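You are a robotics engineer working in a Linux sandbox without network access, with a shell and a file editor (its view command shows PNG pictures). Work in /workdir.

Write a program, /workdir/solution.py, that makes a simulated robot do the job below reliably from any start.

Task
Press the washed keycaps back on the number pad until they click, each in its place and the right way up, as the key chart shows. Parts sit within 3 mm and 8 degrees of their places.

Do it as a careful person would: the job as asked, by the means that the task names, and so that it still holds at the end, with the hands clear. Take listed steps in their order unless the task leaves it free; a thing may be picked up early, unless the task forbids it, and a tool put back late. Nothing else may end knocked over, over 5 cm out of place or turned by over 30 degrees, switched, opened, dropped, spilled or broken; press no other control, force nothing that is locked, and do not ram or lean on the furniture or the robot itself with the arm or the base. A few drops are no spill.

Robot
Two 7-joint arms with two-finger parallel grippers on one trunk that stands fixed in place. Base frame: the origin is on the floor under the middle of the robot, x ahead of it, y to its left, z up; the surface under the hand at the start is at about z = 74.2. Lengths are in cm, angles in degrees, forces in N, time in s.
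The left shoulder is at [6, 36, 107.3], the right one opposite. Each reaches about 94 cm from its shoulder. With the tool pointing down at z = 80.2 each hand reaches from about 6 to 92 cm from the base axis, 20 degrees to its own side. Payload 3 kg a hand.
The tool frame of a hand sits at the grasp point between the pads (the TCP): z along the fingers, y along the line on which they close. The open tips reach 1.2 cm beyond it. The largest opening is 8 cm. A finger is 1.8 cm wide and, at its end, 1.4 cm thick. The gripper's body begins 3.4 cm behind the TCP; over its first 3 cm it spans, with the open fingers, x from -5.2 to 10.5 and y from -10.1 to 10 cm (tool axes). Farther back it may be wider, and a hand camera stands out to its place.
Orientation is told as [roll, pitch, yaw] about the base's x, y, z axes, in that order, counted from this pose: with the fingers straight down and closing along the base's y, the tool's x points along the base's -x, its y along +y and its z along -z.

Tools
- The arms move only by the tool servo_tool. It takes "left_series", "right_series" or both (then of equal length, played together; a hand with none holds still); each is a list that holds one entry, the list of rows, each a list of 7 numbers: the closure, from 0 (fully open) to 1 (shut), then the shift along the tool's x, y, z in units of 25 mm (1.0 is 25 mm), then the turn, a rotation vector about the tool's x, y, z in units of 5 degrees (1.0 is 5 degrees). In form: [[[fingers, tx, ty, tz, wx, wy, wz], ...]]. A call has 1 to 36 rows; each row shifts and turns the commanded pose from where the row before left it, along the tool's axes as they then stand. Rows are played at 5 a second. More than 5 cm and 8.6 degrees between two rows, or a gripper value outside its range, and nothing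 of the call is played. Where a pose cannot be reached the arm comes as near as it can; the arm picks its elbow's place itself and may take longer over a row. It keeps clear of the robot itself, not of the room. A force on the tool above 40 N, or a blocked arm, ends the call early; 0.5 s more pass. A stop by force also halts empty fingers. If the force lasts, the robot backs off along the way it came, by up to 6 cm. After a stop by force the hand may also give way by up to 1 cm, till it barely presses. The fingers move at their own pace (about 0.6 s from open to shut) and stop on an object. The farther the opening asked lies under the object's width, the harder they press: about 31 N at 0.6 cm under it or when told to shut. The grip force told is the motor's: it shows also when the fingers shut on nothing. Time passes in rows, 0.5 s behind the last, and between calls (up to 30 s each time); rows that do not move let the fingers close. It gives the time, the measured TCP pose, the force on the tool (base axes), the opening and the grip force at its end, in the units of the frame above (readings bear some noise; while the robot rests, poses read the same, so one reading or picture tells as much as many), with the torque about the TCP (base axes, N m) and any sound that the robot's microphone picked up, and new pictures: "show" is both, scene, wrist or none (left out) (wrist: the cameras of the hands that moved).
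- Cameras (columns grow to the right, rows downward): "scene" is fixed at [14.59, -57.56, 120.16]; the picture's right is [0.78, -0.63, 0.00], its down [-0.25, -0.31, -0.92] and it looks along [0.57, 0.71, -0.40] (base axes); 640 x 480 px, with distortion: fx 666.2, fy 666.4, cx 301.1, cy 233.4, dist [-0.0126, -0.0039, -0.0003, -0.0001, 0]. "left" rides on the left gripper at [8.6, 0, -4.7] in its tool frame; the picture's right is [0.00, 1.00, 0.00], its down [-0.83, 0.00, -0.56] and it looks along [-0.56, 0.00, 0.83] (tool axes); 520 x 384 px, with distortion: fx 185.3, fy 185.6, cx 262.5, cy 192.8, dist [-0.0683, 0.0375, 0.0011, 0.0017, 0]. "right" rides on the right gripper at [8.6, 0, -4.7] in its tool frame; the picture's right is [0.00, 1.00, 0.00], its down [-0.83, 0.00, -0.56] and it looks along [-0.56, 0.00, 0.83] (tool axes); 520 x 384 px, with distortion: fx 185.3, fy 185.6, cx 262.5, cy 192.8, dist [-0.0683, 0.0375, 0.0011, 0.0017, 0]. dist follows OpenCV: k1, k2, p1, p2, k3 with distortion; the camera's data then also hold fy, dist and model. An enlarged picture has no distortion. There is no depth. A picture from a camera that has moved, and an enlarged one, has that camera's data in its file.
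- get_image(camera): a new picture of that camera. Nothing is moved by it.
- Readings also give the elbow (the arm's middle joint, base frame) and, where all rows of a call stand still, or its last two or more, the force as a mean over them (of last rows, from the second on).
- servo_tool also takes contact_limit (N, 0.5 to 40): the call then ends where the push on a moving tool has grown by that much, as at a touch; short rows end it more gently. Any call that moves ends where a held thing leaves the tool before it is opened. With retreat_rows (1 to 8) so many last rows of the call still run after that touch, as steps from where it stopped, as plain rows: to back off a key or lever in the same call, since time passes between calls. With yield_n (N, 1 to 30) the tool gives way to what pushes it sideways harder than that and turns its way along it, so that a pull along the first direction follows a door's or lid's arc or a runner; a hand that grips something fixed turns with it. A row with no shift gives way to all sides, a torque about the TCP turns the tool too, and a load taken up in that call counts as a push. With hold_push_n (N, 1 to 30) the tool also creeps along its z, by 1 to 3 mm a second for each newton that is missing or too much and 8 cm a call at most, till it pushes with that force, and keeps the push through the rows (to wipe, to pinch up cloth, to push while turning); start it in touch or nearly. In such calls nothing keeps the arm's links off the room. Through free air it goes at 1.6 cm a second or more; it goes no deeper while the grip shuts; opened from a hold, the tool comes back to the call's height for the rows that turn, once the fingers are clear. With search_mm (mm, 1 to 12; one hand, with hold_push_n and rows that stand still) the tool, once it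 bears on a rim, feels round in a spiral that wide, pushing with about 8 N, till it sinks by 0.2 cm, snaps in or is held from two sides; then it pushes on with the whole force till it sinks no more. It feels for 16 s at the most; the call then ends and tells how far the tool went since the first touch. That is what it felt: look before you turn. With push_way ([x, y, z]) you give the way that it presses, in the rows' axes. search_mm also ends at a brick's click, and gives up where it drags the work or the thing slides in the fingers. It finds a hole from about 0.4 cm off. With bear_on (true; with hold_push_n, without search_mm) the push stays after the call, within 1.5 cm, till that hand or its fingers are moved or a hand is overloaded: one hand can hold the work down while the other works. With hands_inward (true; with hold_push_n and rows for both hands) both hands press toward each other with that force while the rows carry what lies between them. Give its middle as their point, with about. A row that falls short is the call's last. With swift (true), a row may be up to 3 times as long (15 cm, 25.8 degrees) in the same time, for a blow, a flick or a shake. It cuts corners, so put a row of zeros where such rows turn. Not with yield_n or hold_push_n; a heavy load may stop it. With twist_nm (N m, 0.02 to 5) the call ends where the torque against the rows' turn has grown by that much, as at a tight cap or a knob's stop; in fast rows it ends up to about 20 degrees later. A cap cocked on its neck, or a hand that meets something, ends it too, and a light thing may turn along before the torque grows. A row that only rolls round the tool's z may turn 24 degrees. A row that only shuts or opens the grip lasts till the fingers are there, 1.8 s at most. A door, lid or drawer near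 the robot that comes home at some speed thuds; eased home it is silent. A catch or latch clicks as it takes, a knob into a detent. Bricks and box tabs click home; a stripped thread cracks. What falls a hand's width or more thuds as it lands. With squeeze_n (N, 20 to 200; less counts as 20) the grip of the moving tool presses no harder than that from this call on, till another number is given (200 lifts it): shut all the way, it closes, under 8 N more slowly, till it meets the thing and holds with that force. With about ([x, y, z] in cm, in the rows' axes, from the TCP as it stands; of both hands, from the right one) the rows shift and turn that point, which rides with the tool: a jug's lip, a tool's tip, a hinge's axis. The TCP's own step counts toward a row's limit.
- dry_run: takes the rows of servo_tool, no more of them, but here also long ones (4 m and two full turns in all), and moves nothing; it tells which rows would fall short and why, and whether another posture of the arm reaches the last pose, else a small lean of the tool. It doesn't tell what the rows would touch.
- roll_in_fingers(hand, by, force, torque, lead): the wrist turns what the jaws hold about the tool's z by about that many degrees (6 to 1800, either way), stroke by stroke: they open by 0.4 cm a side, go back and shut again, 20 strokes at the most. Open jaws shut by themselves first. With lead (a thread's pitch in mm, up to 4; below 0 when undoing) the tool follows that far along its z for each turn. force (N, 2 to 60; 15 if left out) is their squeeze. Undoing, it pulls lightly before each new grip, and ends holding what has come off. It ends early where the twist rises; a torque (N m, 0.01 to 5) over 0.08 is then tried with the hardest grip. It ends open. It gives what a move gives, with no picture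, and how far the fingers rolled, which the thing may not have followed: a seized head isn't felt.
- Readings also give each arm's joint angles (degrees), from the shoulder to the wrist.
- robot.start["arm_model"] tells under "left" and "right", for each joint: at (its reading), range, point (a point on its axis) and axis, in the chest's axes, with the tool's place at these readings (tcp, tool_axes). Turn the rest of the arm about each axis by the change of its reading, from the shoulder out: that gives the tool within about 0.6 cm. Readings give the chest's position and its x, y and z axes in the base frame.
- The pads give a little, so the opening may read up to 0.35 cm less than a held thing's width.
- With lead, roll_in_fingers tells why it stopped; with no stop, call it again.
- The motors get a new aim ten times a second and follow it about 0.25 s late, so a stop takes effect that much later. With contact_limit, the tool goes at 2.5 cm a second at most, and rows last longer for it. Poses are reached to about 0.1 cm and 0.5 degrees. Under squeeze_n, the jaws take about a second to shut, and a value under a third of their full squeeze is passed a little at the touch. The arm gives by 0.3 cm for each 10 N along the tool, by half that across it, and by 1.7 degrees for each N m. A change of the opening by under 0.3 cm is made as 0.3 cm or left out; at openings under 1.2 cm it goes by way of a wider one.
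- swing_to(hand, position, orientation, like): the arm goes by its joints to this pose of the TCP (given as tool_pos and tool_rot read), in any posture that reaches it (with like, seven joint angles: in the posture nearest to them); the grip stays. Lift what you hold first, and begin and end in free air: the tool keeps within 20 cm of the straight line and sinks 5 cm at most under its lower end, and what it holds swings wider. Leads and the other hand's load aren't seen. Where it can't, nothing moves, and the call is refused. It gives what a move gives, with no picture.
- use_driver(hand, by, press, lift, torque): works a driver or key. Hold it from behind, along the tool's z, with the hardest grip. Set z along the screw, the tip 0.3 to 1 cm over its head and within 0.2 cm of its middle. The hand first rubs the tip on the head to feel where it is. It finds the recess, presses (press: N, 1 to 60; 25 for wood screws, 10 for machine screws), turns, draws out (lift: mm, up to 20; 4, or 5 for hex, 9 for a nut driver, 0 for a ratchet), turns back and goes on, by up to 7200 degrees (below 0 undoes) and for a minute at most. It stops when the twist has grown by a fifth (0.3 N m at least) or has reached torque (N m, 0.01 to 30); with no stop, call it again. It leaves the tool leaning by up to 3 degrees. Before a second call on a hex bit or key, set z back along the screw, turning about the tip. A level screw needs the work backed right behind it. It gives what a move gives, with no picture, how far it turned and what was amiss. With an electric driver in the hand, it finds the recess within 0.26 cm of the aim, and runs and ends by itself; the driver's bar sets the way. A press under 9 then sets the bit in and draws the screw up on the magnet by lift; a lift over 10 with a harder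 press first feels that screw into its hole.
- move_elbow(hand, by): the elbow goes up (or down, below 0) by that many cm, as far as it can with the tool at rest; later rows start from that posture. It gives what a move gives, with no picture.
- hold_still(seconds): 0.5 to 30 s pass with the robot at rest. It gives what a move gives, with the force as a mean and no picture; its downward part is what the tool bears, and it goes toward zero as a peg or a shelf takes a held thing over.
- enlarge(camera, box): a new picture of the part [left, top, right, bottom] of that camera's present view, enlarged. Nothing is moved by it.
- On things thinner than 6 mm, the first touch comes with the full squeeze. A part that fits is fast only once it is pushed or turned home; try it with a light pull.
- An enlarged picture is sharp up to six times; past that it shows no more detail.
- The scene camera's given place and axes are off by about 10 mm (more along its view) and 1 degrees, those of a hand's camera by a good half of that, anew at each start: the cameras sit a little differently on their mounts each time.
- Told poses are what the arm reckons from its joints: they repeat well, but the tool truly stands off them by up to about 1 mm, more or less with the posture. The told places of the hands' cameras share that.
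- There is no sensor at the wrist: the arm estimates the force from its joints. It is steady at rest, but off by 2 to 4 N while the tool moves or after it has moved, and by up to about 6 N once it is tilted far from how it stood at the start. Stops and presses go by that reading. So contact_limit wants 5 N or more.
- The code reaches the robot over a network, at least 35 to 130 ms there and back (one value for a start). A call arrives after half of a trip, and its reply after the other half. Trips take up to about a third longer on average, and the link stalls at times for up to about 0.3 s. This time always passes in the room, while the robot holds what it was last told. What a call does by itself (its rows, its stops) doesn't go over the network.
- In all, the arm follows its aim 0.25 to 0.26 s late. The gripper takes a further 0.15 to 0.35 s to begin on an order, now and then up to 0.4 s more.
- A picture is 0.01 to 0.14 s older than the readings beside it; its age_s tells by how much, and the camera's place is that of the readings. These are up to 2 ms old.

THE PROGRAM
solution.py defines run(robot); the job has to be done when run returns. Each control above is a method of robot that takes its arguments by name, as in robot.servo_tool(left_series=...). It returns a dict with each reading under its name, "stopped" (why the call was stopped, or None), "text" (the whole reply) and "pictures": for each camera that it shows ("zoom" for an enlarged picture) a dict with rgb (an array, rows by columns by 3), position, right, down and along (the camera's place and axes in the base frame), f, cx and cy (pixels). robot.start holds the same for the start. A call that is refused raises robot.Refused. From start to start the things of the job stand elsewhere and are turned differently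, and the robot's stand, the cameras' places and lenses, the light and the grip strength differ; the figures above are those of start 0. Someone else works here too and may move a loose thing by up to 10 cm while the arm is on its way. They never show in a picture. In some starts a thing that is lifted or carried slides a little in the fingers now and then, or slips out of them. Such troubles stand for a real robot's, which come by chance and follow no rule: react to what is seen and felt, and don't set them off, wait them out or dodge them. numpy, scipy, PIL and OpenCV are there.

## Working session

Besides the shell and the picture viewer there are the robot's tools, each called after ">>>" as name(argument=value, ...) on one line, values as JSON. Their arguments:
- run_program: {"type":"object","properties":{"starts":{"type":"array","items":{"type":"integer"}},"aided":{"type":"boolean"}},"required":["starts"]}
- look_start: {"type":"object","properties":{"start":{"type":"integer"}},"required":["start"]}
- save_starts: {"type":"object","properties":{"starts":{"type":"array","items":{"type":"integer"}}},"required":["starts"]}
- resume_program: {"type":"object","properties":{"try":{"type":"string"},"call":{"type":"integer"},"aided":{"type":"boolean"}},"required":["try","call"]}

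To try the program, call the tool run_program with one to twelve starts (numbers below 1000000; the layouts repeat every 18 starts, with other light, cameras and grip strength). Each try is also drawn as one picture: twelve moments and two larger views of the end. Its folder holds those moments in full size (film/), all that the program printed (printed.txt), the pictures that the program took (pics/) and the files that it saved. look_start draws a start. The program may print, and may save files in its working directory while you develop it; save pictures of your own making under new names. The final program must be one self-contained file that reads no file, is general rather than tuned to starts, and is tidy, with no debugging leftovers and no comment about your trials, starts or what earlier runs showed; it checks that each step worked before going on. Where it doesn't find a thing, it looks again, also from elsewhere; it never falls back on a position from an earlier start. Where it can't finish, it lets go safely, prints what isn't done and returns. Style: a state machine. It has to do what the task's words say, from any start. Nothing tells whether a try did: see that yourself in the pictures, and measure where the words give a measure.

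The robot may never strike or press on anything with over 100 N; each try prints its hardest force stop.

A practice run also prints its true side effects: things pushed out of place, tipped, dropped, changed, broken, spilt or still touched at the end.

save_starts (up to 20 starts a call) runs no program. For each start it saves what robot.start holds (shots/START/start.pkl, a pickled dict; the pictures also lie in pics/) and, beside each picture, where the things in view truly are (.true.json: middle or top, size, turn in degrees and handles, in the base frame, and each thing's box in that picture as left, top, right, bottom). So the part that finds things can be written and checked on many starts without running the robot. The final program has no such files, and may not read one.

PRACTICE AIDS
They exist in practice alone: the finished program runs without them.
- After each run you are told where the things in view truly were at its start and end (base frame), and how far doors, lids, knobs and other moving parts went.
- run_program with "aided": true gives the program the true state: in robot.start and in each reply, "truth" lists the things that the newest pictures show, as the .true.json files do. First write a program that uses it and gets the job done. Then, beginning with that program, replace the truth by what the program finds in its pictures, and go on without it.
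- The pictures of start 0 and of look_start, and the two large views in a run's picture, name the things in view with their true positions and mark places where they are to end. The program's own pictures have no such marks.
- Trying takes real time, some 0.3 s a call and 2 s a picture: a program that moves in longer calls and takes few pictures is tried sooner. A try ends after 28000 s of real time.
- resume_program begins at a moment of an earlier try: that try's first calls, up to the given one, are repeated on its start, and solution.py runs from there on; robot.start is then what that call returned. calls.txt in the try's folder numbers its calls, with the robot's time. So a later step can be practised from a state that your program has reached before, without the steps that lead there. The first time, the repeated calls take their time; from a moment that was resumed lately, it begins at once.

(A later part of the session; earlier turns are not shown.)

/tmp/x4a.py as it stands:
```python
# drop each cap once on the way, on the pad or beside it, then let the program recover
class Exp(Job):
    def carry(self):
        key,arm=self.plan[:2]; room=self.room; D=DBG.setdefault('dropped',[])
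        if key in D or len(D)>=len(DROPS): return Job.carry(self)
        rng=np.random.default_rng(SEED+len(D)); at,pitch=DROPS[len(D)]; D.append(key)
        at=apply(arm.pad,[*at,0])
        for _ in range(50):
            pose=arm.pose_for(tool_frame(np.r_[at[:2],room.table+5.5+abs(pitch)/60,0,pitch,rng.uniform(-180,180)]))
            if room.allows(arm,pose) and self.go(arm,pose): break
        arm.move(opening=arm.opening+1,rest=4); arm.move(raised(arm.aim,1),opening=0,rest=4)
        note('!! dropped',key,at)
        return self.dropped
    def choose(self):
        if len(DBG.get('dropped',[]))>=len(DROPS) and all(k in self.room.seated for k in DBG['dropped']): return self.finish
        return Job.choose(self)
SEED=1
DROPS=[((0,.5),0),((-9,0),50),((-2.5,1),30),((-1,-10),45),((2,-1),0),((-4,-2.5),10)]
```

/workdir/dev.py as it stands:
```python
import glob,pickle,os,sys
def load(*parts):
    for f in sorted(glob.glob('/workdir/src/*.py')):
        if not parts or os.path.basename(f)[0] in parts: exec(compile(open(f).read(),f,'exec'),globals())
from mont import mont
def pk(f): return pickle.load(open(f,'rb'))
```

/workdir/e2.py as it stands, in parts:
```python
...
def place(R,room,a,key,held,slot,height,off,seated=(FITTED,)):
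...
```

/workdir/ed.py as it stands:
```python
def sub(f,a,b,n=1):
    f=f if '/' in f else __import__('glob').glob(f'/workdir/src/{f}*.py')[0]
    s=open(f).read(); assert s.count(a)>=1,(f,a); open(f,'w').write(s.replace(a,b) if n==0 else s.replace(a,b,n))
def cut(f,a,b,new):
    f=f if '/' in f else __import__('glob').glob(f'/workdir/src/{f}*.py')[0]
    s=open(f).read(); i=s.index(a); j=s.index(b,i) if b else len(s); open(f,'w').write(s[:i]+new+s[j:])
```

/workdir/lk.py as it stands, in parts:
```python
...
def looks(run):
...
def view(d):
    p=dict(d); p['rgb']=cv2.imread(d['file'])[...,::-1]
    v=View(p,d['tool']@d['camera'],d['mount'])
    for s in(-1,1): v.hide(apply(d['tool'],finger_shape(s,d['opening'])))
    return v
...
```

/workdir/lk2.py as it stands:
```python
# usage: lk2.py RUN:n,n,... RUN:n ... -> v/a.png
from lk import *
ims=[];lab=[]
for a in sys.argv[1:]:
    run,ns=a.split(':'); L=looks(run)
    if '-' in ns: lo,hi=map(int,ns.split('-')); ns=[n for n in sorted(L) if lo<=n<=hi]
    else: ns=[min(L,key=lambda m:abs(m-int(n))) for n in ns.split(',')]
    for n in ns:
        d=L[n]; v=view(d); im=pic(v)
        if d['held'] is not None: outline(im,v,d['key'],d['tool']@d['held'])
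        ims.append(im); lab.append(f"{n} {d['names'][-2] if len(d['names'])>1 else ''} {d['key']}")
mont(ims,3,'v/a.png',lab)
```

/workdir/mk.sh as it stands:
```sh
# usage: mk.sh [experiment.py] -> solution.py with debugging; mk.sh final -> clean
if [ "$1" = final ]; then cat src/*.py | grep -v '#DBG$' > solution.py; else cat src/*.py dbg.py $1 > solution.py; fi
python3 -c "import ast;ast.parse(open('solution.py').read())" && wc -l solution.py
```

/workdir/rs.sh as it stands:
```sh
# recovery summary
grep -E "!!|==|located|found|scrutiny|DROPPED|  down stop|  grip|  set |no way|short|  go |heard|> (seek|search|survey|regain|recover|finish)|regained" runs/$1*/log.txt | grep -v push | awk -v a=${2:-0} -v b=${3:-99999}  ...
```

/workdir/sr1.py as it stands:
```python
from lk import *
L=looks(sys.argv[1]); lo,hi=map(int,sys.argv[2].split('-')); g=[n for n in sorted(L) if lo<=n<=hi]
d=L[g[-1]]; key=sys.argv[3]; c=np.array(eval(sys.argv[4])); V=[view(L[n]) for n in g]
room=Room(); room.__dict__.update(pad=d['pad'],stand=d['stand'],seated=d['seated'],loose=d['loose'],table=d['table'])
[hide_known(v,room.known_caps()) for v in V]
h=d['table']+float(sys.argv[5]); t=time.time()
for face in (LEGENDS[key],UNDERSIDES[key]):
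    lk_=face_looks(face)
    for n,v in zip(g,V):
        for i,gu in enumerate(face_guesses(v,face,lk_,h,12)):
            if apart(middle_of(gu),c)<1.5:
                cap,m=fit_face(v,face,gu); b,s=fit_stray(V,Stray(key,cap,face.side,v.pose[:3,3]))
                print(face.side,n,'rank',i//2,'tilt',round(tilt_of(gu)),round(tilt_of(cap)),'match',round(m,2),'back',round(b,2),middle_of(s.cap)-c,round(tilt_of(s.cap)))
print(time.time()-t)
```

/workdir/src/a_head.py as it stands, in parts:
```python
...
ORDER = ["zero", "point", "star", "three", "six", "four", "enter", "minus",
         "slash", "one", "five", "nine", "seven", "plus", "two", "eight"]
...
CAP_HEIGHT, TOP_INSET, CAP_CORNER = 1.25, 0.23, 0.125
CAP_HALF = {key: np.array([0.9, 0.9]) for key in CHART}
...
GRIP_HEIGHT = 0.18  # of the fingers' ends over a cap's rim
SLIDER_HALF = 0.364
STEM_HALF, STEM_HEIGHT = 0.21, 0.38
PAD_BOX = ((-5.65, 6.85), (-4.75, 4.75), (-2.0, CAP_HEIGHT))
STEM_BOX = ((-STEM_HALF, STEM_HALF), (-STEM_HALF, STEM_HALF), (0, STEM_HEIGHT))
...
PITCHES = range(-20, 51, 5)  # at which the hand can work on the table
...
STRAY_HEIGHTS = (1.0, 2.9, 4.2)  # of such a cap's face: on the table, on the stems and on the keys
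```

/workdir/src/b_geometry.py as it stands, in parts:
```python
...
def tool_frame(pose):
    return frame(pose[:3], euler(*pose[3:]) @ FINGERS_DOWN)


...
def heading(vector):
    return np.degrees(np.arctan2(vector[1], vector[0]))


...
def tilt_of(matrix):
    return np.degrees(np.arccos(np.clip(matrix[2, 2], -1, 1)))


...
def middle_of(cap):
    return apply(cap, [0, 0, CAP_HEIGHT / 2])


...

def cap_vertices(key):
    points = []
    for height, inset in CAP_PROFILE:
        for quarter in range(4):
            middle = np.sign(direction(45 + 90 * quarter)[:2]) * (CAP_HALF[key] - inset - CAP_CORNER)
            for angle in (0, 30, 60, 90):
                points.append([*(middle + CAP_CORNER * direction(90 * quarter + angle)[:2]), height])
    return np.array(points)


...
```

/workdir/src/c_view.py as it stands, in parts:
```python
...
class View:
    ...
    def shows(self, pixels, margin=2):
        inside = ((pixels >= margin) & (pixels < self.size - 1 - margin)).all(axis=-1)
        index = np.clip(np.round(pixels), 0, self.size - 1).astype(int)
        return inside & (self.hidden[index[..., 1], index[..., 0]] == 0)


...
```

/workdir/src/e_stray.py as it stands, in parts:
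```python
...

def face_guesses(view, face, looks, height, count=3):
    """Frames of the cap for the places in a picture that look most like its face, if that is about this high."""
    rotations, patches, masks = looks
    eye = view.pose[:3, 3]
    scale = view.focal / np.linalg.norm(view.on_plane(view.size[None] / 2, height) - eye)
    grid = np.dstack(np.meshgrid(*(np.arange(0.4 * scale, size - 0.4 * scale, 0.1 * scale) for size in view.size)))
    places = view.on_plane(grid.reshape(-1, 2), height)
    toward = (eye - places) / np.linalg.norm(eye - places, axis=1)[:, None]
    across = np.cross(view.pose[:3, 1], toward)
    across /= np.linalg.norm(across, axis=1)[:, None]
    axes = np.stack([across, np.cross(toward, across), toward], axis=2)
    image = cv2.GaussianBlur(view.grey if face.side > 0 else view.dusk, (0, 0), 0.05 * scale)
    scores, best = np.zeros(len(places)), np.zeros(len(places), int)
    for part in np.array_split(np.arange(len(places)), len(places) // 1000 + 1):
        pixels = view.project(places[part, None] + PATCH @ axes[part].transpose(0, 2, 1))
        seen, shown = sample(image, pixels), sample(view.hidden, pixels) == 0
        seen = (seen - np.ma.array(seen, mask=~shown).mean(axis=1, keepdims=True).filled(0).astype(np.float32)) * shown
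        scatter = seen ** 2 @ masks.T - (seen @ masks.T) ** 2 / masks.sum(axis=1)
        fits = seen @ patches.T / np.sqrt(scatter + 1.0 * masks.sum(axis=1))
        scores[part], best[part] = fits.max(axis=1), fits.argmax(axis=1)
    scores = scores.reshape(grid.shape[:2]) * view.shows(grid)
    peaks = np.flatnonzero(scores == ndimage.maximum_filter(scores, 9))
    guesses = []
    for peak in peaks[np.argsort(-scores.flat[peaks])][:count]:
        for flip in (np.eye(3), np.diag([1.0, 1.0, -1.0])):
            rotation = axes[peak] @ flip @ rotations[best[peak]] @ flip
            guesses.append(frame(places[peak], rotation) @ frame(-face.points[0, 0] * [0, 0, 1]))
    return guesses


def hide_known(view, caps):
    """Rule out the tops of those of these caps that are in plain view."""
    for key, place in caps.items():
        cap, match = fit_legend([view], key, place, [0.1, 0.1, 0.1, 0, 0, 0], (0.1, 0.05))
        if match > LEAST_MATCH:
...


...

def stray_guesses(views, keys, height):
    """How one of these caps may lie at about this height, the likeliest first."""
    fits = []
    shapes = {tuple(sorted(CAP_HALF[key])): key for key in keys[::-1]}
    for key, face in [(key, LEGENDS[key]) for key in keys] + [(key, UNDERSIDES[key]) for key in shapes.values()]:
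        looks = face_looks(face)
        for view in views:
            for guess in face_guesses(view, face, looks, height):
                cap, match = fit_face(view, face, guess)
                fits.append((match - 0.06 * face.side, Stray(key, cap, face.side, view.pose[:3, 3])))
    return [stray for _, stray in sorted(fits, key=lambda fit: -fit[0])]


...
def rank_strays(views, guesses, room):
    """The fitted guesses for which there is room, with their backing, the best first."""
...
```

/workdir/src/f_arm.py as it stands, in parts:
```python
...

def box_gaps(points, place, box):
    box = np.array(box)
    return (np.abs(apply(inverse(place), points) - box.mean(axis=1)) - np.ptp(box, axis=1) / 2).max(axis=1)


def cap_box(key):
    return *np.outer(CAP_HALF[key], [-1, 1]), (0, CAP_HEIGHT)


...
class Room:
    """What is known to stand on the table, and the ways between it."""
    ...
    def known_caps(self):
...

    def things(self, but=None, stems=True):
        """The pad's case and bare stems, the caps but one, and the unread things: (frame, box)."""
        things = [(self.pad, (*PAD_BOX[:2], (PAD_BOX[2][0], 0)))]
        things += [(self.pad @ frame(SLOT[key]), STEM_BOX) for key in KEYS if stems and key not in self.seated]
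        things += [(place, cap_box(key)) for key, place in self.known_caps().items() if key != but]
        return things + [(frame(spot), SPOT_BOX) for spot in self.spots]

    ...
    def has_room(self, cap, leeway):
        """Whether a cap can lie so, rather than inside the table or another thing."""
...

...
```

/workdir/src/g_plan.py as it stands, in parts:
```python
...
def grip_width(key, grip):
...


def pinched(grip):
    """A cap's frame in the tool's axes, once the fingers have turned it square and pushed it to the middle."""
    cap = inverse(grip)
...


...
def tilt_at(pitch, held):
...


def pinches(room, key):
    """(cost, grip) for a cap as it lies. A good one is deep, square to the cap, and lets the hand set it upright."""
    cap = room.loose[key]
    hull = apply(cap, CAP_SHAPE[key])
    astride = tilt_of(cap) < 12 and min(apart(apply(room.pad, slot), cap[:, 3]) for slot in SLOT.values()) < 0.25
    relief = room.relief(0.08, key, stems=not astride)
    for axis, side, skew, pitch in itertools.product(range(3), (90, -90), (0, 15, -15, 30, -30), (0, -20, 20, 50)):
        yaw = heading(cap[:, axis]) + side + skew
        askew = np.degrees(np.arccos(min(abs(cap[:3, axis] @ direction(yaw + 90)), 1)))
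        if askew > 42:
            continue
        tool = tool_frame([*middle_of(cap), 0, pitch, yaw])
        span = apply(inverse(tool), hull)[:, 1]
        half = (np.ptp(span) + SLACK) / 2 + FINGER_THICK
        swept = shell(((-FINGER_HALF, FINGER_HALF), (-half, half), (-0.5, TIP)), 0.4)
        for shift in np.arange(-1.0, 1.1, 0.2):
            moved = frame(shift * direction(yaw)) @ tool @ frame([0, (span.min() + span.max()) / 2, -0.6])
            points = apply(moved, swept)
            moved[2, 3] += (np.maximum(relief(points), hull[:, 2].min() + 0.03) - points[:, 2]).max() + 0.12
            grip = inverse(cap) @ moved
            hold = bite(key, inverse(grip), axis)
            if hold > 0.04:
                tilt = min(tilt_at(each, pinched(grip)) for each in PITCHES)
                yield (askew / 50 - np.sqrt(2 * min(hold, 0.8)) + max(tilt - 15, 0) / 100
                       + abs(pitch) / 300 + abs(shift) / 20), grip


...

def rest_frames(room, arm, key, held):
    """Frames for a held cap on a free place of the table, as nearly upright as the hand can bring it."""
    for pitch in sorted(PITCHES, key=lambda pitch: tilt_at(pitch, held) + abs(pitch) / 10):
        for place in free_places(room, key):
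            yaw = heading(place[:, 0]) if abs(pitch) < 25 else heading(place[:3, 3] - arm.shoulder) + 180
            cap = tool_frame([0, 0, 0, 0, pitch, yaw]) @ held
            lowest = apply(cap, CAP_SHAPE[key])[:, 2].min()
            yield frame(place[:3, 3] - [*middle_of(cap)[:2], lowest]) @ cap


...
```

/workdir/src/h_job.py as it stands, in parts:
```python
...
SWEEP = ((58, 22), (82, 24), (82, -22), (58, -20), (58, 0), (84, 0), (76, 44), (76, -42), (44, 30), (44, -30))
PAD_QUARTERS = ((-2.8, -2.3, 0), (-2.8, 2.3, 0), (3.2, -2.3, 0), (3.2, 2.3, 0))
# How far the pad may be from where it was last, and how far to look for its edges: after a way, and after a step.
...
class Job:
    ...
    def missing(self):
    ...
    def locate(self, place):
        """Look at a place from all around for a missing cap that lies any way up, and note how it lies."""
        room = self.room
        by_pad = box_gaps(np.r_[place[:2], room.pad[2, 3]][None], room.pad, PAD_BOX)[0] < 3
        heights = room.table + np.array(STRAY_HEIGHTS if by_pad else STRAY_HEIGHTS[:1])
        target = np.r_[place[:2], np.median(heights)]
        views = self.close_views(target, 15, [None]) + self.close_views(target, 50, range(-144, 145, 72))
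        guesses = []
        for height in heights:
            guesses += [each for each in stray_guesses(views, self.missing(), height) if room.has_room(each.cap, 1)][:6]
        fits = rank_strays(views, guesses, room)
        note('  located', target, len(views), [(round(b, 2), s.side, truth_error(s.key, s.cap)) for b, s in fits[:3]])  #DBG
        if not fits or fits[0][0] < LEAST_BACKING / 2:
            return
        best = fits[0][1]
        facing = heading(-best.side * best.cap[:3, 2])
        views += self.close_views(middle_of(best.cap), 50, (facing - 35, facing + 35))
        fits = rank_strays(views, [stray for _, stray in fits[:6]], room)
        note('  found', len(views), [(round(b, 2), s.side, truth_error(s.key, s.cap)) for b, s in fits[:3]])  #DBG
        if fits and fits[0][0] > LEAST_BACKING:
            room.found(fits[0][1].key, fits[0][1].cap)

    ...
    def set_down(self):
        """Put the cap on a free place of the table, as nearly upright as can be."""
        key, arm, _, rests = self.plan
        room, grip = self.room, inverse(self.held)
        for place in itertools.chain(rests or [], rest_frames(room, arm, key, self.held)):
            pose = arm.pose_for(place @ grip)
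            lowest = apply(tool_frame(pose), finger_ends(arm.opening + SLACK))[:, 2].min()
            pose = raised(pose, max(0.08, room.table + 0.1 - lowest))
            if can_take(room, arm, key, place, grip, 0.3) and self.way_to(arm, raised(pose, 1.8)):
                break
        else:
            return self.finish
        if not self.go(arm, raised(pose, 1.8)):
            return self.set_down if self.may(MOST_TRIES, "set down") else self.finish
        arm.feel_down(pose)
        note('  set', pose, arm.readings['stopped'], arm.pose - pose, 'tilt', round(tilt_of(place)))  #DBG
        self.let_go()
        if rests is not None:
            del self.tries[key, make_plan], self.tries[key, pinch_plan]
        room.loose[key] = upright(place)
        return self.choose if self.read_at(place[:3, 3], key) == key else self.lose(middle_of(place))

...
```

```bash
cd /workdir && cat > /tmp/e1.py <<'EOF'
from ed import *
sub('g_',"""            yaw = heading(place[:, 0]) if abs(pitch) < 25 else heading(place[:3, 3] - arm.shoulder) + 180
            cap = tool_frame([0, 0, 0, 0, pitch, yaw]) @ held""","""            cap = tool_frame([0, 0, 0, 0, pitch, heading(place[:, 0])]) @ held""")
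sub('g_',"def rest_frames(room, arm, key, held):","def rest_frames(room, key, held):")
sub('h_',"rest_frames(room, arm, key, self.held)","rest_frames(room, key, self.held)")
sub('g_',"""                tilt = min(tilt_at(each, pinched(grip)) for each in PITCHES)
                yield (askew / 50 - np.sqrt(2 * min(hold, 0.8)) + max(tilt - 15, 0) / 100
                       + abs(pitch) / 300 + abs(shift) / 20), grip""","""                tilt = min(tilt_at(each, pinched(grip)) for each in PITCHES)
                on_end = tilt > MOST_TILT and grip_width(key, grip) < 2 * CAP_HALF[key].max() - 0.5
                yield (askew / 50 - np.sqrt(2 * min(hold, 0.8)) + max(tilt - 15, 0) / 60 + on_end
                       + abs(pitch) / 300 + abs(shift) / 20), grip""")
sub('a_head',"SLIDER_HALF = 0.364","MOST_TILT = 45.0  # from which a cap falls upright\nSLIDER_HALF = 0.364")
sub('a_head',"PAD_BOX = ((-5.65, 6.85), (-4.75, 4.75), (-2.0, CAP_HEIGHT))","CASE_BOX = ((-5.65, 6.85), (-4.75, 4.75), (-2.0, 0))\nPAD_BOX = (*CASE_BOX[:2], (-2.0, CAP_HEIGHT))")
sub('f_',"things = [(self.pad, (*PAD_BOX[:2], (PAD_BOX[2][0], 0)))]","things = [(self.pad, CASE_BOX)]")
sub('e_',"def face_guesses(view, face, looks, height, count=3):","def face_guesses(view, face, looks, height, pad, count=5):")
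sub('e_',"""    scores = scores.reshape(grid.shape[:2]) * view.shows(grid)""","""    for way in (0, 0.7, 1.4):
        scores *= box_gaps(places + way * toward, pad, CASE_BOX) > 0
    scores = scores.reshape(grid.shape[:2]) * view.shows(grid)""")
sub('e_',"peaks = np.flatnonzero(scores == ndimage.maximum_filter(scores, 9))","peaks = np.flatnonzero((scores == ndimage.maximum_filter(scores, 9)) & (scores > 0))")
sub('e_',"def stray_guesses(views, keys, height):","def stray_guesses(views, keys, height, pad):")
sub('e_',"face_guesses(view, face, looks, height):\n                cap","face_guesses(view, face, looks, height, pad):\n                cap")
sub('h_',"""            guesses += [each for each in stray_guesses(views, self.missing(), height) if room.has_room(each.cap, 1)][:6]""","""            found = stray_guesses(views, self.missing(), height, room.pad)
            guesses += [stray for stray in found if room.has_room(stray.cap, 1)][:6]""")
sub('h_',"PAD_QUARTERS = ((-2.8, -2.3, 0), (-2.8, 2.3, 0), (3.2, -2.3, 0), (3.2, 2.3, 0))","AROUND_PAD = list(itertools.product((-5.2, 0.6, 6.4), (-4.8, 0, 4.8), [0]))")
sub('h_',"PAD_QUARTERS","AROUND_PAD")
# box_gaps belongs to the geometry
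s=open('src/f_arm.py').read(); i=s.index('def box_gaps'); j=s.index('def cap_box'); g=s[i:j]
open('src/f_arm.py','w').write(s[:i]+s[j:])
sub('b_',"def cap_vertices",g+"def cap_vertices")
EOF
python3 /tmp/e1.py 2>&1 || PYTHONPATH=. python3 /tmp/e1.py; sed -i 's/face_guesses(v,face,lk_,h,12)/face_guesses(v,face,lk_,h,room.pad,12)/' sr1.py; sh mk.sh; cat /tmp/x4a.py | tail -3; sh rs.sh 033 | grep -E "!!|found|located" | head -50
```

```text
1946 solution.py
        return Job.choose(self)
SEED=1
DROPS=[((0,.5),0),((-9,0),50),((-2.5,1),30),((-1,-10),45),((2,-1),0),((-4,-2.5),10)]
181 !! dropped six [ 67.9 3.53 76.29]
212 located [ 67.77 3.55 77.18] 6 [0.69 1 [ 0.03 0.02 0.02] 0.1 58 58 0.69 1 [ 0.02 0.02 0.02] 0.1 58 58 0.69 1 [ 0.02 0.01 0.01] 0.1 57 58]
222 found 8 [0.98 1 [ 0.02 0.02 0.02] 0.1 58 58 0.98 1 [ 0.03 0.02 0.02] 0.1 58 58 0.98 1 [ 0.02 0.02 0.02] 0.1 58 58]
281 !! dropped four [ 58.91 2.95 76.32]
317 located [ 57.1 5.59 75.28] 6 [0.59 -1 [-0.01 -0.06 0.1 ] -179.9 180 180 0.59 -1 [-0.01 -0.06 0.1 ] -179.9 180 180 0.59 -1 [-0.01 -0.06 0.1 ] 90.0 180 180]
323 found 8 [0.82 -1 [-0.02 -0.06 0.1 ] 90.1 180 180 0.82 -1 [-0.02 -0.06 0.1 ] 90.1 180 180 0.82 -1 [-0.01 -0.06 0.1 ] 90.1 180 180]
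362 located [ 72.37 -11.25 75.28] 6 [0.33 -1 [ 0.04 -0.01 0.08] 0.5 179 180 0.32 -1 [ 0.03 -0.01 0.08] -0.3 179 180 0.17 -1 [ 0.11 -0.  0.03] 179.7 175 180]
368 found 8 [0.52 -1 [ 0.05 -0.01 0.1 ] 89.8 179 180 0.52 -1 [ 0.04 -0.  0.09] -90.5 180 180 0.5 -1 [ 0.04 -0.  0.09] 89.7 180 180]
407 located [ 69.76 18.92 75.28] 6 [0.36 -1 [-0.02 -0.03 0.1 ] -177.3 104 104 0.34 1 [-0.02 -0.03 0.09] -176.3 104 104 0.18 1 [ 0.78 0.66 -0.46] -3.1 10 104]
413 found 8 [0.49 -1 [-0.02 -0.03 0.1 ] -177.9 104 104 0.49 1 [-0.02 -0.03 0.1 ] -177.7 104 104 0.48 -1 [-0.02 -0.03 0.1 ] -177.9 105 104]
460 located [ 73.57 -11.81 75.28] 6 [0.44 -1 [-0.04 -0.  0.08] -89.7 180 180 0.42 -1 [-0.03 0.01 0.07] -90.0 180 180 0.42 -1 [-0.03 0.01 0.07] -90.0 180 180]
466 found 8 [0.6 -1 [-0.04 0.  0.08] 180.0 180 180 0.6 -1 [-0.04 0.01 0.08] 180.0 180 180 0.6 -1 [-0.04 0.01 0.08] 180.0 180 180]
506 located [ 69.65 18.9 75.28] 6 [0.4 -1 [-0.03 -0.05 0.11] -179.9 103 104 0.38 1 [-0.03 -0.05 0.1 ] -179.8 104 104 0.18 -1 [-0.02 -0.05 0.07] 90.2 105 104]
512 found 8 [0.54 -1 [-0.03 -0.05 0.11] -179.8 103 104 0.54 1 [-0.03 -0.05 0.11] -179.8 104 104 0.54 -1 [-0.03 -0.05 0.11] -179.8 104 104]
559 located [ 73.39 -11.96 75.28] 6 [0.46 -1 [ 1.61 -1.2  -0.5 ] 1.0 180 54 0.46 -1 [ 1.6  -1.19 -0.49] -179.0 180 54 0.46 -1 [ 1.6  -1.19 -0.49] -179.0 180 54]
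565 found 8 [0.63 -1 [ 1.6 -1.2 -0.5] -178.9 180 54 0.63 -1 [ 1.6 -1.2 -0.5] -178.9 180 54 0.63 -1 [ 1.6 -1.2 -0.5] 1.0 180 54]
605 located [ 69.73 18.84 75.28] 6 [0.37 1 [-0.02 -0.01 0.09] -179.9 104 104 0.35 -1 [-0.  0.01 0.09] -179.7 103 104 0.2 -1 [-0.02 -0.02 0.1 ] -88.9 104 104]
611 found 8 [0.47 -1 [-0.01 -0.01 0.09] 179.9 104 104 0.46 -1 [-0.02 -0.01 0.09] 179.8 104 104 0.45 1 [-0.02 -0.01 0.09] 179.9 104 104]
658 located [ 73.6 -11.78 75.28] 6 [0.48 -1 [ 1.66 -1.15 -0.52] 179.6 179 54 0.48 -1 [ 1.66 -1.15 -0.52] 179.6 179 54 0.47 -1 [ 1.66 -1.16 -0.52] -0.6 179 54]
664 found 8 [0.56 -1 [ 1.65 -1.15 -0.52] 179.5 180 54 0.56 -1 [ 1.65 -1.15 -0.51] 179.5 179 54 0.56 -1 [ 1.65 -1.15 -0.51] 179.5 179 54]
704 located [ 69.74 18.87 75.28] 6 [0.38 1 [ 0.03 -0.05 0.11] -179.7 104 104 0.19 -1 [ 0.02 -0.05 0.12] -88.0 103 104 0.17 -1 [ 0.02 -0.04 0.09] 92.0 105 104]
710 found 8 [0.58 1 [ 0.03 -0.05 0.1 ] -179.9 104 104 0.58 -1 [ 0.03 -0.05 0.1 ] -179.9 104 104 0.57 -1 [ 0.03 -0.05 0.1 ] -180.0 104 104]
757 located [ 73.4 -11.97 75.28] 6 [0.53 -1 [ 1.5 -1.2 -0.5] -177.9 179 54 0.53 -1 [ 1.5 -1.2 -0.5] -177.9 179 54 0.52 -1 [ 1.49 -1.21 -0.51] 92.0 179 54]
763 found 8 [0.64 -1 [ 1.49 -1.2  -0.51] 1.9 180 54 0.64 -1 [ 1.49 -1.2  -0.51] 1.9 180 54 0.64 -1 [ 1.49 -1.2  -0.51] 1.8 180 54]
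803 located [ 69.58 18.86 75.28] 6 [0.35 1 [-0.04 -0.07 0.09] 179.9 104 104 0.35 -1 [-0.03 -0.06 0.1 ] 179.5 104 104 0.18 -1 [-0.06 -0.07 0.12] -87.8 105 104]
809 found 8 [0.65 1 [-0.04 -0.07 0.1 ] 179.6 105 104 0.65 -1 [-0.04 -0.07 0.1 ] 179.6 104 104 0.65 -1 [-0.04 -0.07 0.1 ] 179.6 105 104]
857 located [ 73.56 -11.97 75.28] 6 [0.51 -1 [ 0.02 -0.01 0.1 ] -0.5 180 180 0.51 -1 [ 0.02 -0.01 0.1 ] -0.5 180 180 0.49 -1 [ 0.02 -0.02 0.1 ] 179.6 179 180]
863 found 8 [0.66 -1 [ 0.02 -0.01 0.1 ] -0.6 180 180 0.66 -1 [ 0.02 -0.01 0.11] -0.6 180 180 0.66 -1 [ 0.02 -0.01 0.11] -0.6 180 180]
879 !! dropped enter [ 65.4 4.03 76.3 ]
914 located [ 65.44 4.04 77.18] 6 [0.39 -1 [ 0.01 0.01 0.04] -175.8 149 149 0.34 -1 [ 0.  -0.  0.04] -175.9 148 149 0.34 -1 [ 0.  -0.  0.04] -175.9 148 149]
920 found 8 [0.61 -1 [ 0.01 0.02 0.06] 4.2 149 149 0.59 -1 [-0.  0.02 0.04] -175.8 149 149 0.59 -1 [-0.  0.02 0.04] -175.8 149 149]
968 located [ 71.37 -20.45 75.28] 6 [0.49 -1 [-0.03 0.02 0.09] 179.4 180 180 0.49 -1 [-0.03 0.02 0.09] 179.4 180 180 0.05 -1 [-0.36 -0.33 -0.26] 8.3 173 180]
974 found 8 [0.62 -1 [-0.03 0.02 0.1 ] -0.6 180 180 0.62 -1 [-0.03 0.02 0.1 ] -0.6 180 180 0.19 -1 [-0.27 -0.19 -0.14] 1.1 178 180]
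1015 located [ 70.81 20.06 75.28] 6 [0.13 -1 [ 0.14 -0.03 -0.14] 1.6 167 180 0.13 -1 [ 0.14 -0.03 -0.14] 1.6 167 180 0.05 -1 [-0.2  -0.22 0.83] 10.3 78 180]
1021 found 8 [0.15 -1 [ 0.08 -0.01 0.02] 0.7 170 180 0.15 -1 [ 0.08 -0.01 0.02] 0.7 170 180 0.14 -1 [ 0.05 0.01 0.08] -174.0 174 180]
1060 located [ 70.69 -19.71 75.28] 6 [0.13 -1 [ 0.97 -0.76 -1.16] -178.9 174 125 0.01 1 [ 2.13 -0.82 -1.43] -76.7 23 125 0.0 -1 [ 0.06 -1.34 -0.19] -144.5 65 125]
1066 found 8 [0.18 -1 [ 0.97 -0.76 -1.13] 1.0 176 125 0.01 -1 [-0.11 -2.02 0.42] -146.0 65 125 0.01 1 [ 2.43 -0.54 -1.09] -86.5 26 125]
1106 located [ 70.82 20.07 75.28] 6 [0.13 -1 [ 0.94 0.81 -1.12] 178.8 177 125 0.13 -1 [ 1.15 0.75 -1.33] 1.7 162 125 0.13 -1 [ 1.15 0.75 -1.33] 1.7 162 125]
1112 found 8 [0.69 -1 [ 0.97 0.82 -1.1 ] 179.4 179 125 0.65 -1 [ 0.96 0.82 -1.1 ] -179.7 179 125 0.13 -1 [ 1.07 0.8  -1.32] 0.8 172 125]
1151 located [ 70.72 -19.71 75.28] 6 [0.37 -1 [ 0.97 -0.8  -1.22] 0.6 179 125 0.37 -1 [ 0.97 -0.8  -1.22] 0.6 179 125 0.17 -1 [ 0.96 -0.79 -1.27] -177.9 177 125]
1157 found 8 [0.53 -1 [ 0.97 -0.8  -1.21] -179.6 180 125 0.53 -1 [ 0.97 -0.8  -1.21] -179.6 180 125 0.36 -1 [ 0.96 -0.79 -1.23] 0.6 179 125]
1197 located [ 70.83 20.09 75.28] 6 [0.13 -1 [ 1.03 0.85 -1.38] -178.5 173 125 0.13 -1 [ 1.03 0.85 -1.38] -178.5 173 125 0.03 -1 [ 1.16 0.64 -1.44] -168.2 170 125]
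1203 found 8 [0.23 -1 [ 0.97 0.87 -1.23] 1.0 176 125 0.23 -1 [ 0.97 0.87 -1.23] 1.0 176 125 0.14 -1 [ 0.91 0.85 -1.22] 0.0 177 125]
1242 located [ 70.6 -19.69 75.28] 6 [0.51 -1 [ 0.95 -0.77 -1.1 ] -0.1 179 125 0.51 -1 [ 0.95 -0.77 -1.1 ] -0.1 179 125 0.01 -1 [ 0.49 -0.98 -0.74] -154.5 69 125]
1248 found 8 [0.64 -1 [ 0.96 -0.78 -1.11] 179.8 180 125 0.64 -1 [ 0.96 -0.78 -1.11] 179.8 180 125 0.01 -1 [ 0.3  -1.64 -0.14] -155.3 68 125]
1292 located [ 70.98 19.88 75.28] 6 [0.13 -1 [ 1.13 0.8  -1.35] -178.0 169 125 0.13 -1 [ 1.13 0.8  -1.35] -178.0 169 125 0.11 -1 [ 0.96 0.77 -1.28] -0.0 174 125]
1298 found 8 [0.16 -1 [ 1.14 0.74 -1.22] 7.1 174 125 0.15 -1 [ 0.97 0.78 -1.26] 179.8 174 125 0.15 -1 [ 1.06 0.82 -1.19] 1.7 172 125]
1337 located [ 70.55 -19.66 75.28] 6 [0.38 -1 [ 0.91 -0.83 -1.19] -0.1 179 125 0.38 -1 [ 0.91 -0.83 -1.19] -0.1 179 125 0.06 -1 [ 0.59 -1.14 -1.57] 5.5 175 125]
1343 found 8 [0.54 -1 [ 0.92 -0.83 -1.2 ] -0.4 180 125 0.54 -1 [ 0.92 -0.83 -1.2 ] -0.4 180 125 0.15 -1 [ 0.78 -0.96 -1.36] 2.2 177 125]
1384 located [ 70.82 19.98 75.28] 6 [0.13 -1 [ 0.18 -0.04 -0.14] -178.1 166 180 0.13 -1 [ 0.18 -0.04 -0.14] -178.1 166 180 0.1 -1 [-0.13 0.08 -0.02] 2.2 178 180]
```

```bash
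cd /workdir && python3 lk2.py 033:990-1015 && cat lk.py
```

```text
import dev,glob,sys,time; dev.load('a','b','c','d','e','f','g'); from dev import *
np.set_printoptions(suppress=True,linewidth=200,precision=2,sign=' ')
def looks(run):
    run=glob.glob(f'/workdir/runs/{run}*')[0]; out={}
    with open(run+'/looks.pkl','rb') as f:
        while True:
            try: n,d=pickle.load(f)
            except EOFError: break
            d['n']=n; d['run']=run; out[n]=d
    files=sorted(glob.glob(run+'/pics/*_zoom.png'),key=lambda f:int(f.split('/')[-1].split('_')[0]))
    files=files[len(files)-len(out):] if len(files)>len(out) and min(out)>10 else files
    assert abs(len(files)-len(out))<=1,(len(files),len(out))
    for d,f in zip(out.values(),files): d['file']=f
    return out
def view(d):
    p=dict(d); p['rgb']=cv2.imread(d['file'])[...,::-1]
    v=View(p,d['tool']@d['camera'],d['mount'])
    for s in(-1,1): v.hide(apply(d['tool'],finger_shape(s,d['opening'])))
    return v
def pic(v,gain=1.3):
    im=np.clip((v.tone-40)*gain,0,255).astype(np.uint8)[...,::-1].copy()
    cv2.drawContours(im,cv2.findContours(v.hidden,cv2.RETR_LIST,cv2.CHAIN_APPROX_NONE)[0],-1,(0,255,255),1); return im
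def dots(im,px,c=(0,255,0)):
    for q in px: cv2.circle(im,tuple(np.round(np.clip(q,-999,999)*8).astype(int)),7,c,-1,cv2.LINE_AA,3)
def outline(im,v,key,cap,c=(0,255,0)):
    cv2.polylines(im,[cv2.convexHull((v.project(apply(cap,CAP_SHAPE[key]))*8).astype(np.int32))],True,c,1,cv2.LINE_AA,3)
if __name__=='__main__':
    L=looks(sys.argv[1]); ims=[]; ns=[int(a) for a in sys.argv[2:]] or sorted(L)[-12:]
    for n in ns:
        d=L[n]; v=view(d); im=pic(v)
        if d['held'] is not None: outline(im,v,d['key'],d['tool']@d['held'])
        ims.append(im)
    mont(ims,3,'v/a.png',[f"{n} {L[n]['names'][-2] if len(L[n]['names'])>1 else ''} {L[n]['key']}" for n in ns])
```

View /workdir/v/a.png

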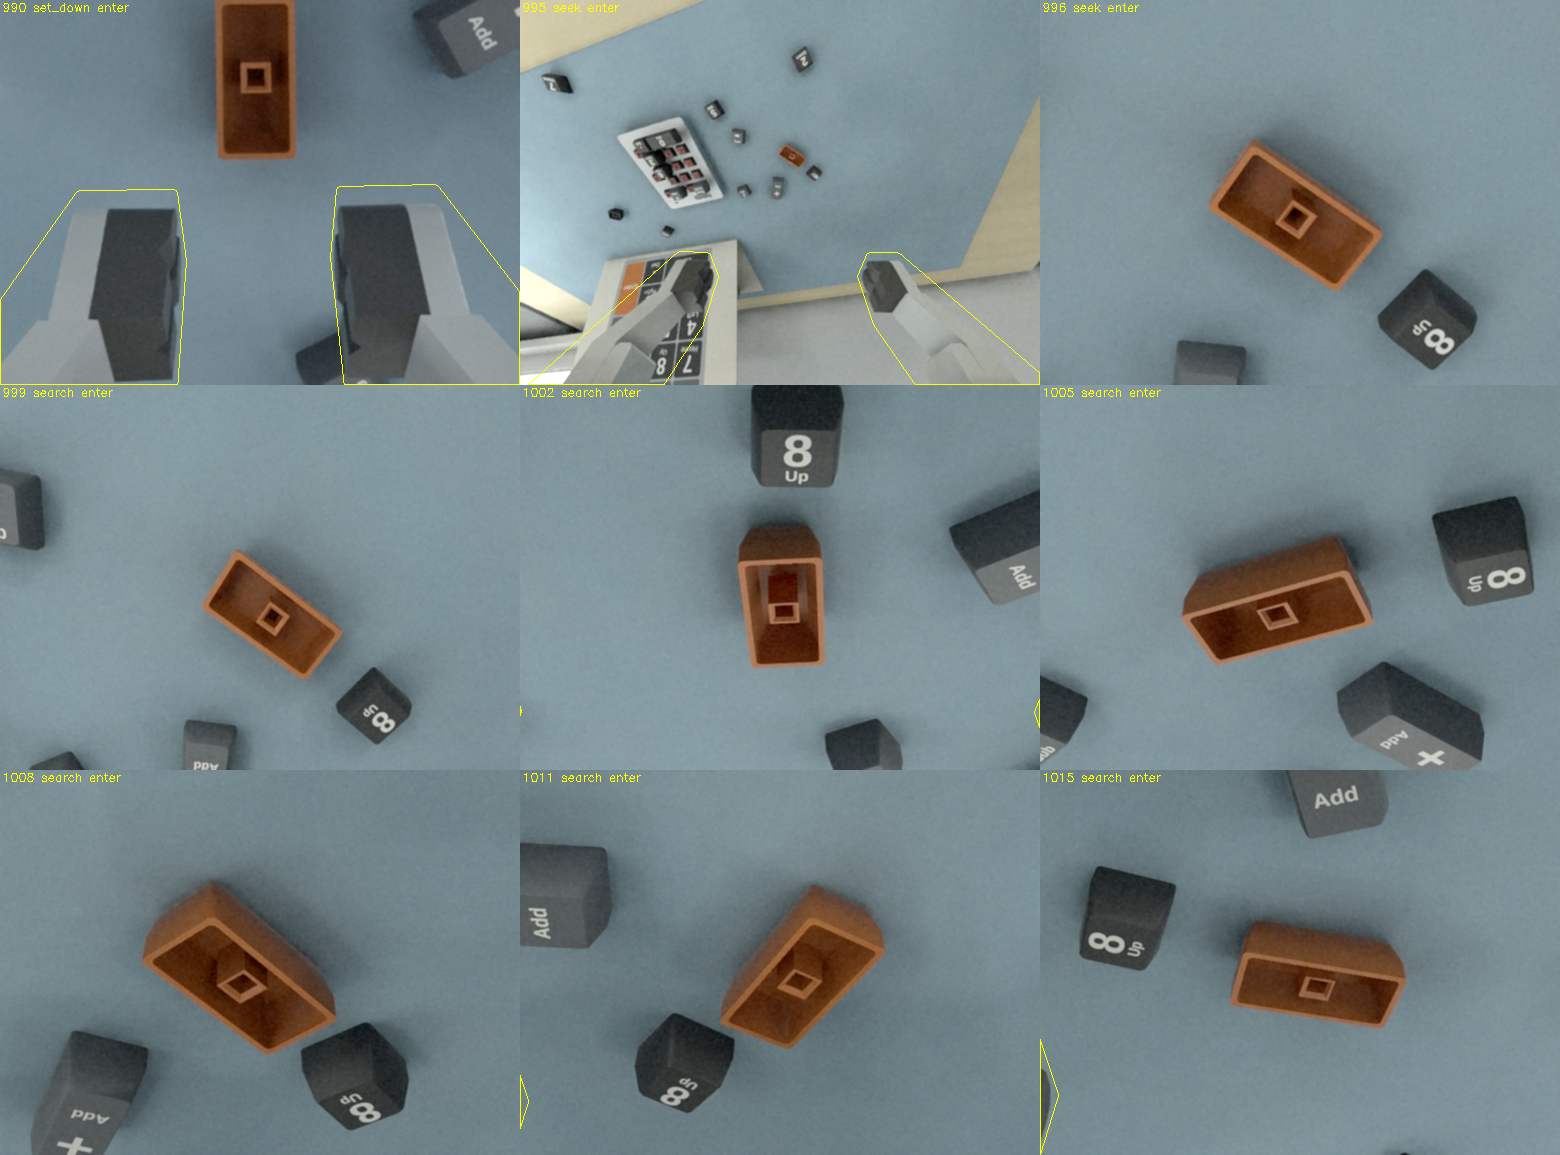

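```bash
cd /workdir && python3 sr1.py 033 999-1015 enter "[70.8,20.05,74.9]" 1.0; cat sr2.py | head -30
```

```text
1 999 rank 1 tilt 64 58 match 0.72 back 0.04 [ 1.59  0.26 -3.61] 62
1 999 rank 1 tilt 66 58 match 0.72 back 0.04 [ 1.16 -0.77 -3.38] 59
1 999 rank 5 tilt 55 60 match 0.6 back 0.0 [-1.72  0.43  2.11] 62
1 999 rank 5 tilt 73 78 match 0.61 back 0.0 [-0.93 -0.46  2.4 ] 80
1 999 rank 7 tilt 60 63 match 0.68 back 0.01 [-0.38  1.38  1.23] 63
1 999 rank 7 tilt 69 73 match 0.7 back 0.02 [ 0.34  0.38  1.03] 75
1 1002 rank 1 tilt 80 81 match 0.38 back 0 [-0.65 -1.38 -0.31] 81
1 1002 rank 1 tilt 68 68 match 0.42 back 0 [-1.32 -0.45 -0.52] 68
1 1002 rank 2 tilt 111 118 match 0.6 back 0.0 [ 1.82  1.26  1.93] 122
1 1005 rank 0 tilt 112 120 match 0.63 back 0.0 [ 0.35  1.07  1.48] 123
1 1005 rank 0 tilt 16 24 match 0.63 back 0.01 [ 0.06  1.29  0.11] 28
1 1005 rank 1 tilt 102 114 match 0.63 back 0.01 [-0.35 -0.97  0.45] 119
1 1005 rank 1 tilt 39 32 match 0.68 back 0.01 [-0.97 -0.55 -0.55] 31
1 1005 rank 4 tilt 111 109 match 0.44 back 0 [ 1.46 -2.25 -0.78] 109
1 1005 rank 4 tilt 25 18 match 0.41 back 0.0 [ 1.25 -2.66 -2.46] 10
1 1008 rank 1 tilt 60 52 match 0.6 back 0.0 [-0.06  1.01 -0.12] 49
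1 1008 rank 1 tilt 86 98 match 0.6 back 0.0 [ 0.78  0.11  0.21] 104
1 1008 rank 2 tilt 48 30 match 0.65 back 0.03 [ 3.62  0.15 -2.97] 16
1 1008 rank 2 tilt 96 98 match 0.61 back 0.01 [ 4.8  -0.12 -2.51] 108
1 1008 rank 3 tilt 28 36 match 0.6 back 0.0 [-2.04  0.19  0.79] 40
1 1008 rank 3 tilt 107 109 match 0.6 back 0.0 [-1.42 -0.55  1.56] 111
1 1011 rank 2 tilt 96 97 match 0.63 back 0.01 [ 1.29  3.8  -2.31] 103
1 1011 rank 2 tilt 48 37 match 0.68 back 0.02 [ 1.53  2.6  -2.62] 30
1 1011 rank 10 tilt 104 102 match 0.59 back 0.01 [-0.47 -1.04  0.51] 105
1 1015 rank 1 tilt 40 31 match 0.6 back 0.01 [-0.2  -0.64 -0.92] 29
1 1015 rank 1 tilt 101 108 match 0.61 back 0.02 [-0.88  0.33 -0.38] 115
1 1015 rank 2 tilt 111 116 match 0.61 back 0.0 [ 0.29  0.26  0.4 ] 119
1 1015 rank 2 tilt 20 20 match 0.63 back 0.01 [ 0.87 -0.33 -0.5 ] 25
-1 999 rank 0 tilt 166 153 match 0.85 back 0.13 [ 0.25 -0.28 -0.26] 167
-1 999 rank 0 tilt 166 153 match 0.85 back 0.13 [ 0.25 -0.28 -0.26] 167
-1 999 rank 1 tilt 110 111 match 0.54 back 0 [-0.11 -0.6  -0.18] 111
-1 999 rank 2 tilt 127 129 match 0.55 back 0 [ 0.75 -0.   -0.62] 129
-1 999 rank 3 tilt 122 121 match 0.32 back 0 [-1.08  1.03 -0.11] 121
-1 999 rank 3 tilt 109 108 match 0.54 back 0.0 [-0.39  0.13 -0.09] 108
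-1 1002 rank 1 tilt 76 78 match 0.71 back 0.05 [-0.12 -0.49  0.73] 78
-1 1002 rank 1 tilt 167 165 match 0.46 back 0.13 [ 0.15 -0.23 -0.22] 176
-1 1002 rank 6 tilt 78 80 match 0.32 back 0 [ 0.6   0.29  0.37] 80
-1 1005 rank 0 tilt 164 169 match 0.69 back 0.03 [ 0.27 -0.49 -0.26] 171
-1 1005 rank 0 tilt 76 76 match 0.44 back 0 [ 0.35 -1.4   0.3 ] 76
-1 1005 rank 2 tilt 73 72 match 0.43 back 0 [ 0.44  1.15  0.77] 72
-1 1005 rank 2 tilt 154 153 match 0.34 back 0 [-0.21  1.43 -0.14] 153
-1 1005 rank 3 tilt 68 69 match 0.56 back 0.0 [-0.48  0.3   0.71] 69
-1 1005 rank 3 tilt 164 165 match 0.27 back 0 [-0.6   0.57 -0.52] 165
-1 1008 rank 0 tilt 126 134 match 0.43 back 0 [ 1.33  0.02 -0.7 ] 134
-1 1008 rank 0 tilt 110 107 match 0.48 back 0 [ 1.08 -0.72 -0.17] 107
-1 1008 rank 1 tilt 150 152 match 0.37 back 0 [-0.54  0.56 -0.84] 152
-1 1008 rank 1 tilt 74 75 match 0.51 back 0 [-0.37  0.01  0.32] 75
-1 1011 rank 0 tilt 87 90 match 0.62 back 0.03 [ 0.5   1.21 -0.33] 89
-1 1011 rank 0 tilt 173 175 match 0.62 back 0.25 [ 0.1  -0.25 -0.05] 178
-1 1011 rank 4 tilt 81 81 match 0.34 back 0.0 [ 0.16 -0.72 -0.13] 83
-1 1015 rank 0 tilt 159 167 match 0.65 back 0.09 [-0.19 -0.1  -0.28] 176
-1 1015 rank 0 tilt 90 85 match 0.62 back 0.02 [-0.57  0.35  0.38] 83
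-1 1015 rank 2 tilt 71 73 match 0.51 back 0 [ 0.6  -0.33  0.19] 73
-1 1015 rank 3 tilt 70 72 match 0.55 back 0.0 [ 0.32 -0.84  0.38] 72
-1 1015 rank 5 tilt 79 79 match 0.12 back 0 [-0.71 -0.81  0.3 ] 79
33.212475538253784
from lk import *
L=looks('029'); ims=[]
V=[view(L[n]) for n in (252,254,256,258,260,263)]
best=None
for yaw in range(0,90,10):
    g=frame([64.3,-6.5,75.5],euler(180,0,yaw))
    for r in ((.3,.2,.15,.1),(.06,.04,.03)): g=refine(g,[.3,.3,.3,0,0,8],V,lambda v,s,r:[outline_term(v,s,r,CAP_SHAPE['two'])],r)
    m=sum(outline_term(v,v.seen(g),.03,CAP_SHAPE['two']).met(v.seen(g)) for v in V)
    if best is None or m>best[0]: best=m,g
m,g=best; print(m,g[:3,3])
for v in V:
    c=refine(g,[.05,.05,0,0,0,1],[v],lambda v,s,r:[outline_term(v,s,r,CAP_SHAPE['two'])],(.06,.04,.03))
    im=sample(v.rgb,v.pixels(v.seen(c),plane_grid((260,260),120,0))); im=np.clip(im*2.2,0,255).astype(np.uint8)[...,::-1].copy()
    for h in (.9,.74,.345,.235): cv2.rectangle(im,(int(130-h*120),)*2,(int(130+h*120),)*2,(0,255,0),1)
    ims.append(im)
for n,c in ((391,[70.1,4.9,77]),(396,[70.1,4.9,77]),(386,[70.1,4.9,77]),(305,[70.3,-.8,76.4]),(414,[70.5,7.2,77.4]),(334,[65.5,5.9,77.4])):
    v=view(L[n]); p=v.project(np.array(c)); ims.append(cv2.resize(cv2.getRectSubPix(pic(v,1.8),(150,150),tuple(map(float,p))),(260,260),interpolation=cv2.INTER_CUBIC))
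mont(ims,6,'v/a.png')
```

```bash
cd /workdir && nproc && cat > sr4.py <<'EOF'
# offline benchmark of locate's first stage over a run
from lk import *
import re,multiprocessing as mp
run=sys.argv[1]; L=looks(run); log=open(glob.glob(f'runs/{run}*')[0]+'/log.txt').read().split('\n')
cases=[(int(l.split()[0]),np.array(re.findall(r'-?\d+\.?\d*',l.split('located')[1])[:4],float)) for l in log if 'located' in l]
if len(sys.argv)>2: want=list(map(int,sys.argv[2].split(','))); cases=[c for c in cases if c[0] in want]
def one(c):
    cv2.setNumThreads(1)
    n,t=c; g=[m for m in sorted(L) if m<=n][-int(t[3]):]; d=L[g[-1]]; V=[view(L[m]) for m in g]; t0=time.time()
    room=Room(); room.__dict__.update(pad=d['pad'],stand=d['stand'],seated=d['seated'],loose=d['loose'],table=d['table'])
    [hide_known(v,room.known_caps()) for v in V]
    keys=[k for k in ORDER if k not in room.seated and k not in room.loose]
    G=[]
    for h in room.table+np.array(STRAY_HEIGHTS if t[2]>76 else STRAY_HEIGHTS[:1]):
        G+=[s for s in stray_guesses(V,keys,h,room.pad) if room.has_room(s.cap,1)][:6]
    F=rank_strays(V,G,room); tr=d['truth'][d['key']]
    return f"{n} {keys} {t[:2]} true {np.round(tr['centre'],1)} {tr['tilt']} | "+' | '.join(f"{b:.2f} {s.side} {middle_of(s.cap)} {tilt_of(s.cap):.0f}" for b,s in F[:3])+f' {time.time()-t0:.0f}s'
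for r in mp.Pool().imap(one,cases): print(re.sub(' +',' ',r),flush=True)
EOF
sh rs.sh 033 1385 | grep -E "!!|found|located" | cut -c1-120 | head -40
```

```text
2
1392 found 8 [0.86 -1 [-0.01 0.01 0.1 ] 0.6 180 180 0.15 -1 [ 0.07 -0.01 0.06] -172.3 174 180 0.13 -1 [ 0.11 -0.01 -0.08
1431 located [ 70.68 -19.72 75.28] 6 [0.37 -1 [-0.03 -0.01 0.09] -0.2 180 180 0.37 -1 [-0.03 -0.01 0.09] -0.2 180 180 0.
1437 found 8 [0.52 -1 [-0.04 -0.02 0.09] -0.2 180 180 0.52 -1 [-0.04 -0.02 0.09] -0.2 180 180 0.0 -1 [-0.84 -0.8  1.13] 
1456 !! dropped minus [66.92 -7.04 76.29]
1508 !! dropped slash [ 69.92 1.98 76.31]
1541 located [ 70. 2.02 77.18] 6 [0.68 1 [ 0.03 -0.04 0.08] 0.5 1 0 0.67 1 [ 0.05 -0.03 0.07] 0.5 1 0 0.67 1 [ 0.04 -0.0
1549 found 8 [0.89 1 [ 0.05 -0.03 0.07] 0.3 0 0 0.89 1 [ 0.05 -0.03 0.07] 0.3 0 0 0.89 1 [ 0.05 -0.03 0.07] 0.3 0 0]
1632 !! dropped one [ 63.92 0.47 76.3 ]
1665 located [ 63.89 0.46 77.18] 6 [0.03 -1 [-5.77 0.34 0.48] -114.1 135 104 0.03 -1 [-5.64 0.46 0.89] -110.7 136 104 0.
1684 located [ 65.12 5.28 77.18] 6 [0.03 -1 [ 0.62 11.71 1.19] 106.7 174 104 0.03 -1 [ 0.51 12.04 2.13] 11.6 74 104 0.02
1703 located [ 71.12 0.68 77.18] 6 [0.01 -1 [ 6.63 9.06 3.61] 170.0 136 104 0.0 -1 [ 11.23 9.76 2.17] -165.2 164 104 0 -
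1722 located [ 71.12 5.28 77.18] 6 [0.03 -1 [ 6.09 10.9  2.98] -130.3 118 104 0.01 -1 [ 6.84 9.3  2.77] 165.0 134 104 0.
1955 located [ 63.89 0.46 77.18] 6 [0.0 -1 [ 0.36 0.78 0.93] -138.0 79 104 0.0 -1 [ 2.18 -0.16 1.85] 179.0 136 104 0.0 -
1974 located [ 65.12 5.28 77.18] 6 [0.01 1 [ 3.93 7.75 3.35] -127.4 98 104 0.01 1 [ 3.85 7.71 4.21] -173.8 54 104 0.0 -1
1993 located [ 71.12 0.68 77.18] 6 [0.01 1 [ 7.59 8.33 4.23] -175.6 9 104 0.0 -1 [ 10.93 9.7  2.14] -167.7 163 104 0 -1 
2012 located [ 71.12 5.28 77.18] 6 [0.01 -1 [ 6.  4.61 3.1 ] 55.9 120 104 0.0 -1 [ 3.95 8.8  1.95] 174.1 164 104 0.0 -1 
2071 located [ 63.89 0.46 77.18] 6 [0.03 1 [ 3.21 6.41 5.32] 147.9 71 104 0.03 1 [ 2.56 6.42 4.61] -168.9 20 104 0.01 1 
2092 located [ 65.12 5.28 77.18] 6 [0.02 1 [ 3.93 7.72 3.34] -126.8 97 104 0.01 1 [ 3.83 7.73 4.22] -173.5 54 104 0.01 -
2111 located [ 71.12 0.68 77.18] 6 [0.02 1 [ 7.38 8.33 4.06] 179.4 9 104 0 -1 [ 4.14 2.41 3.36] -122.5 58 104 0 -1 [ 10.
2130 located [ 71.12 5.28 77.18] 6 [0.01 -1 [ 4.27 8.71 3.24] -119.4 100 104 0.01 -1 [ 6.01 4.75 2.96] 54.8 120 104 0.0 
```

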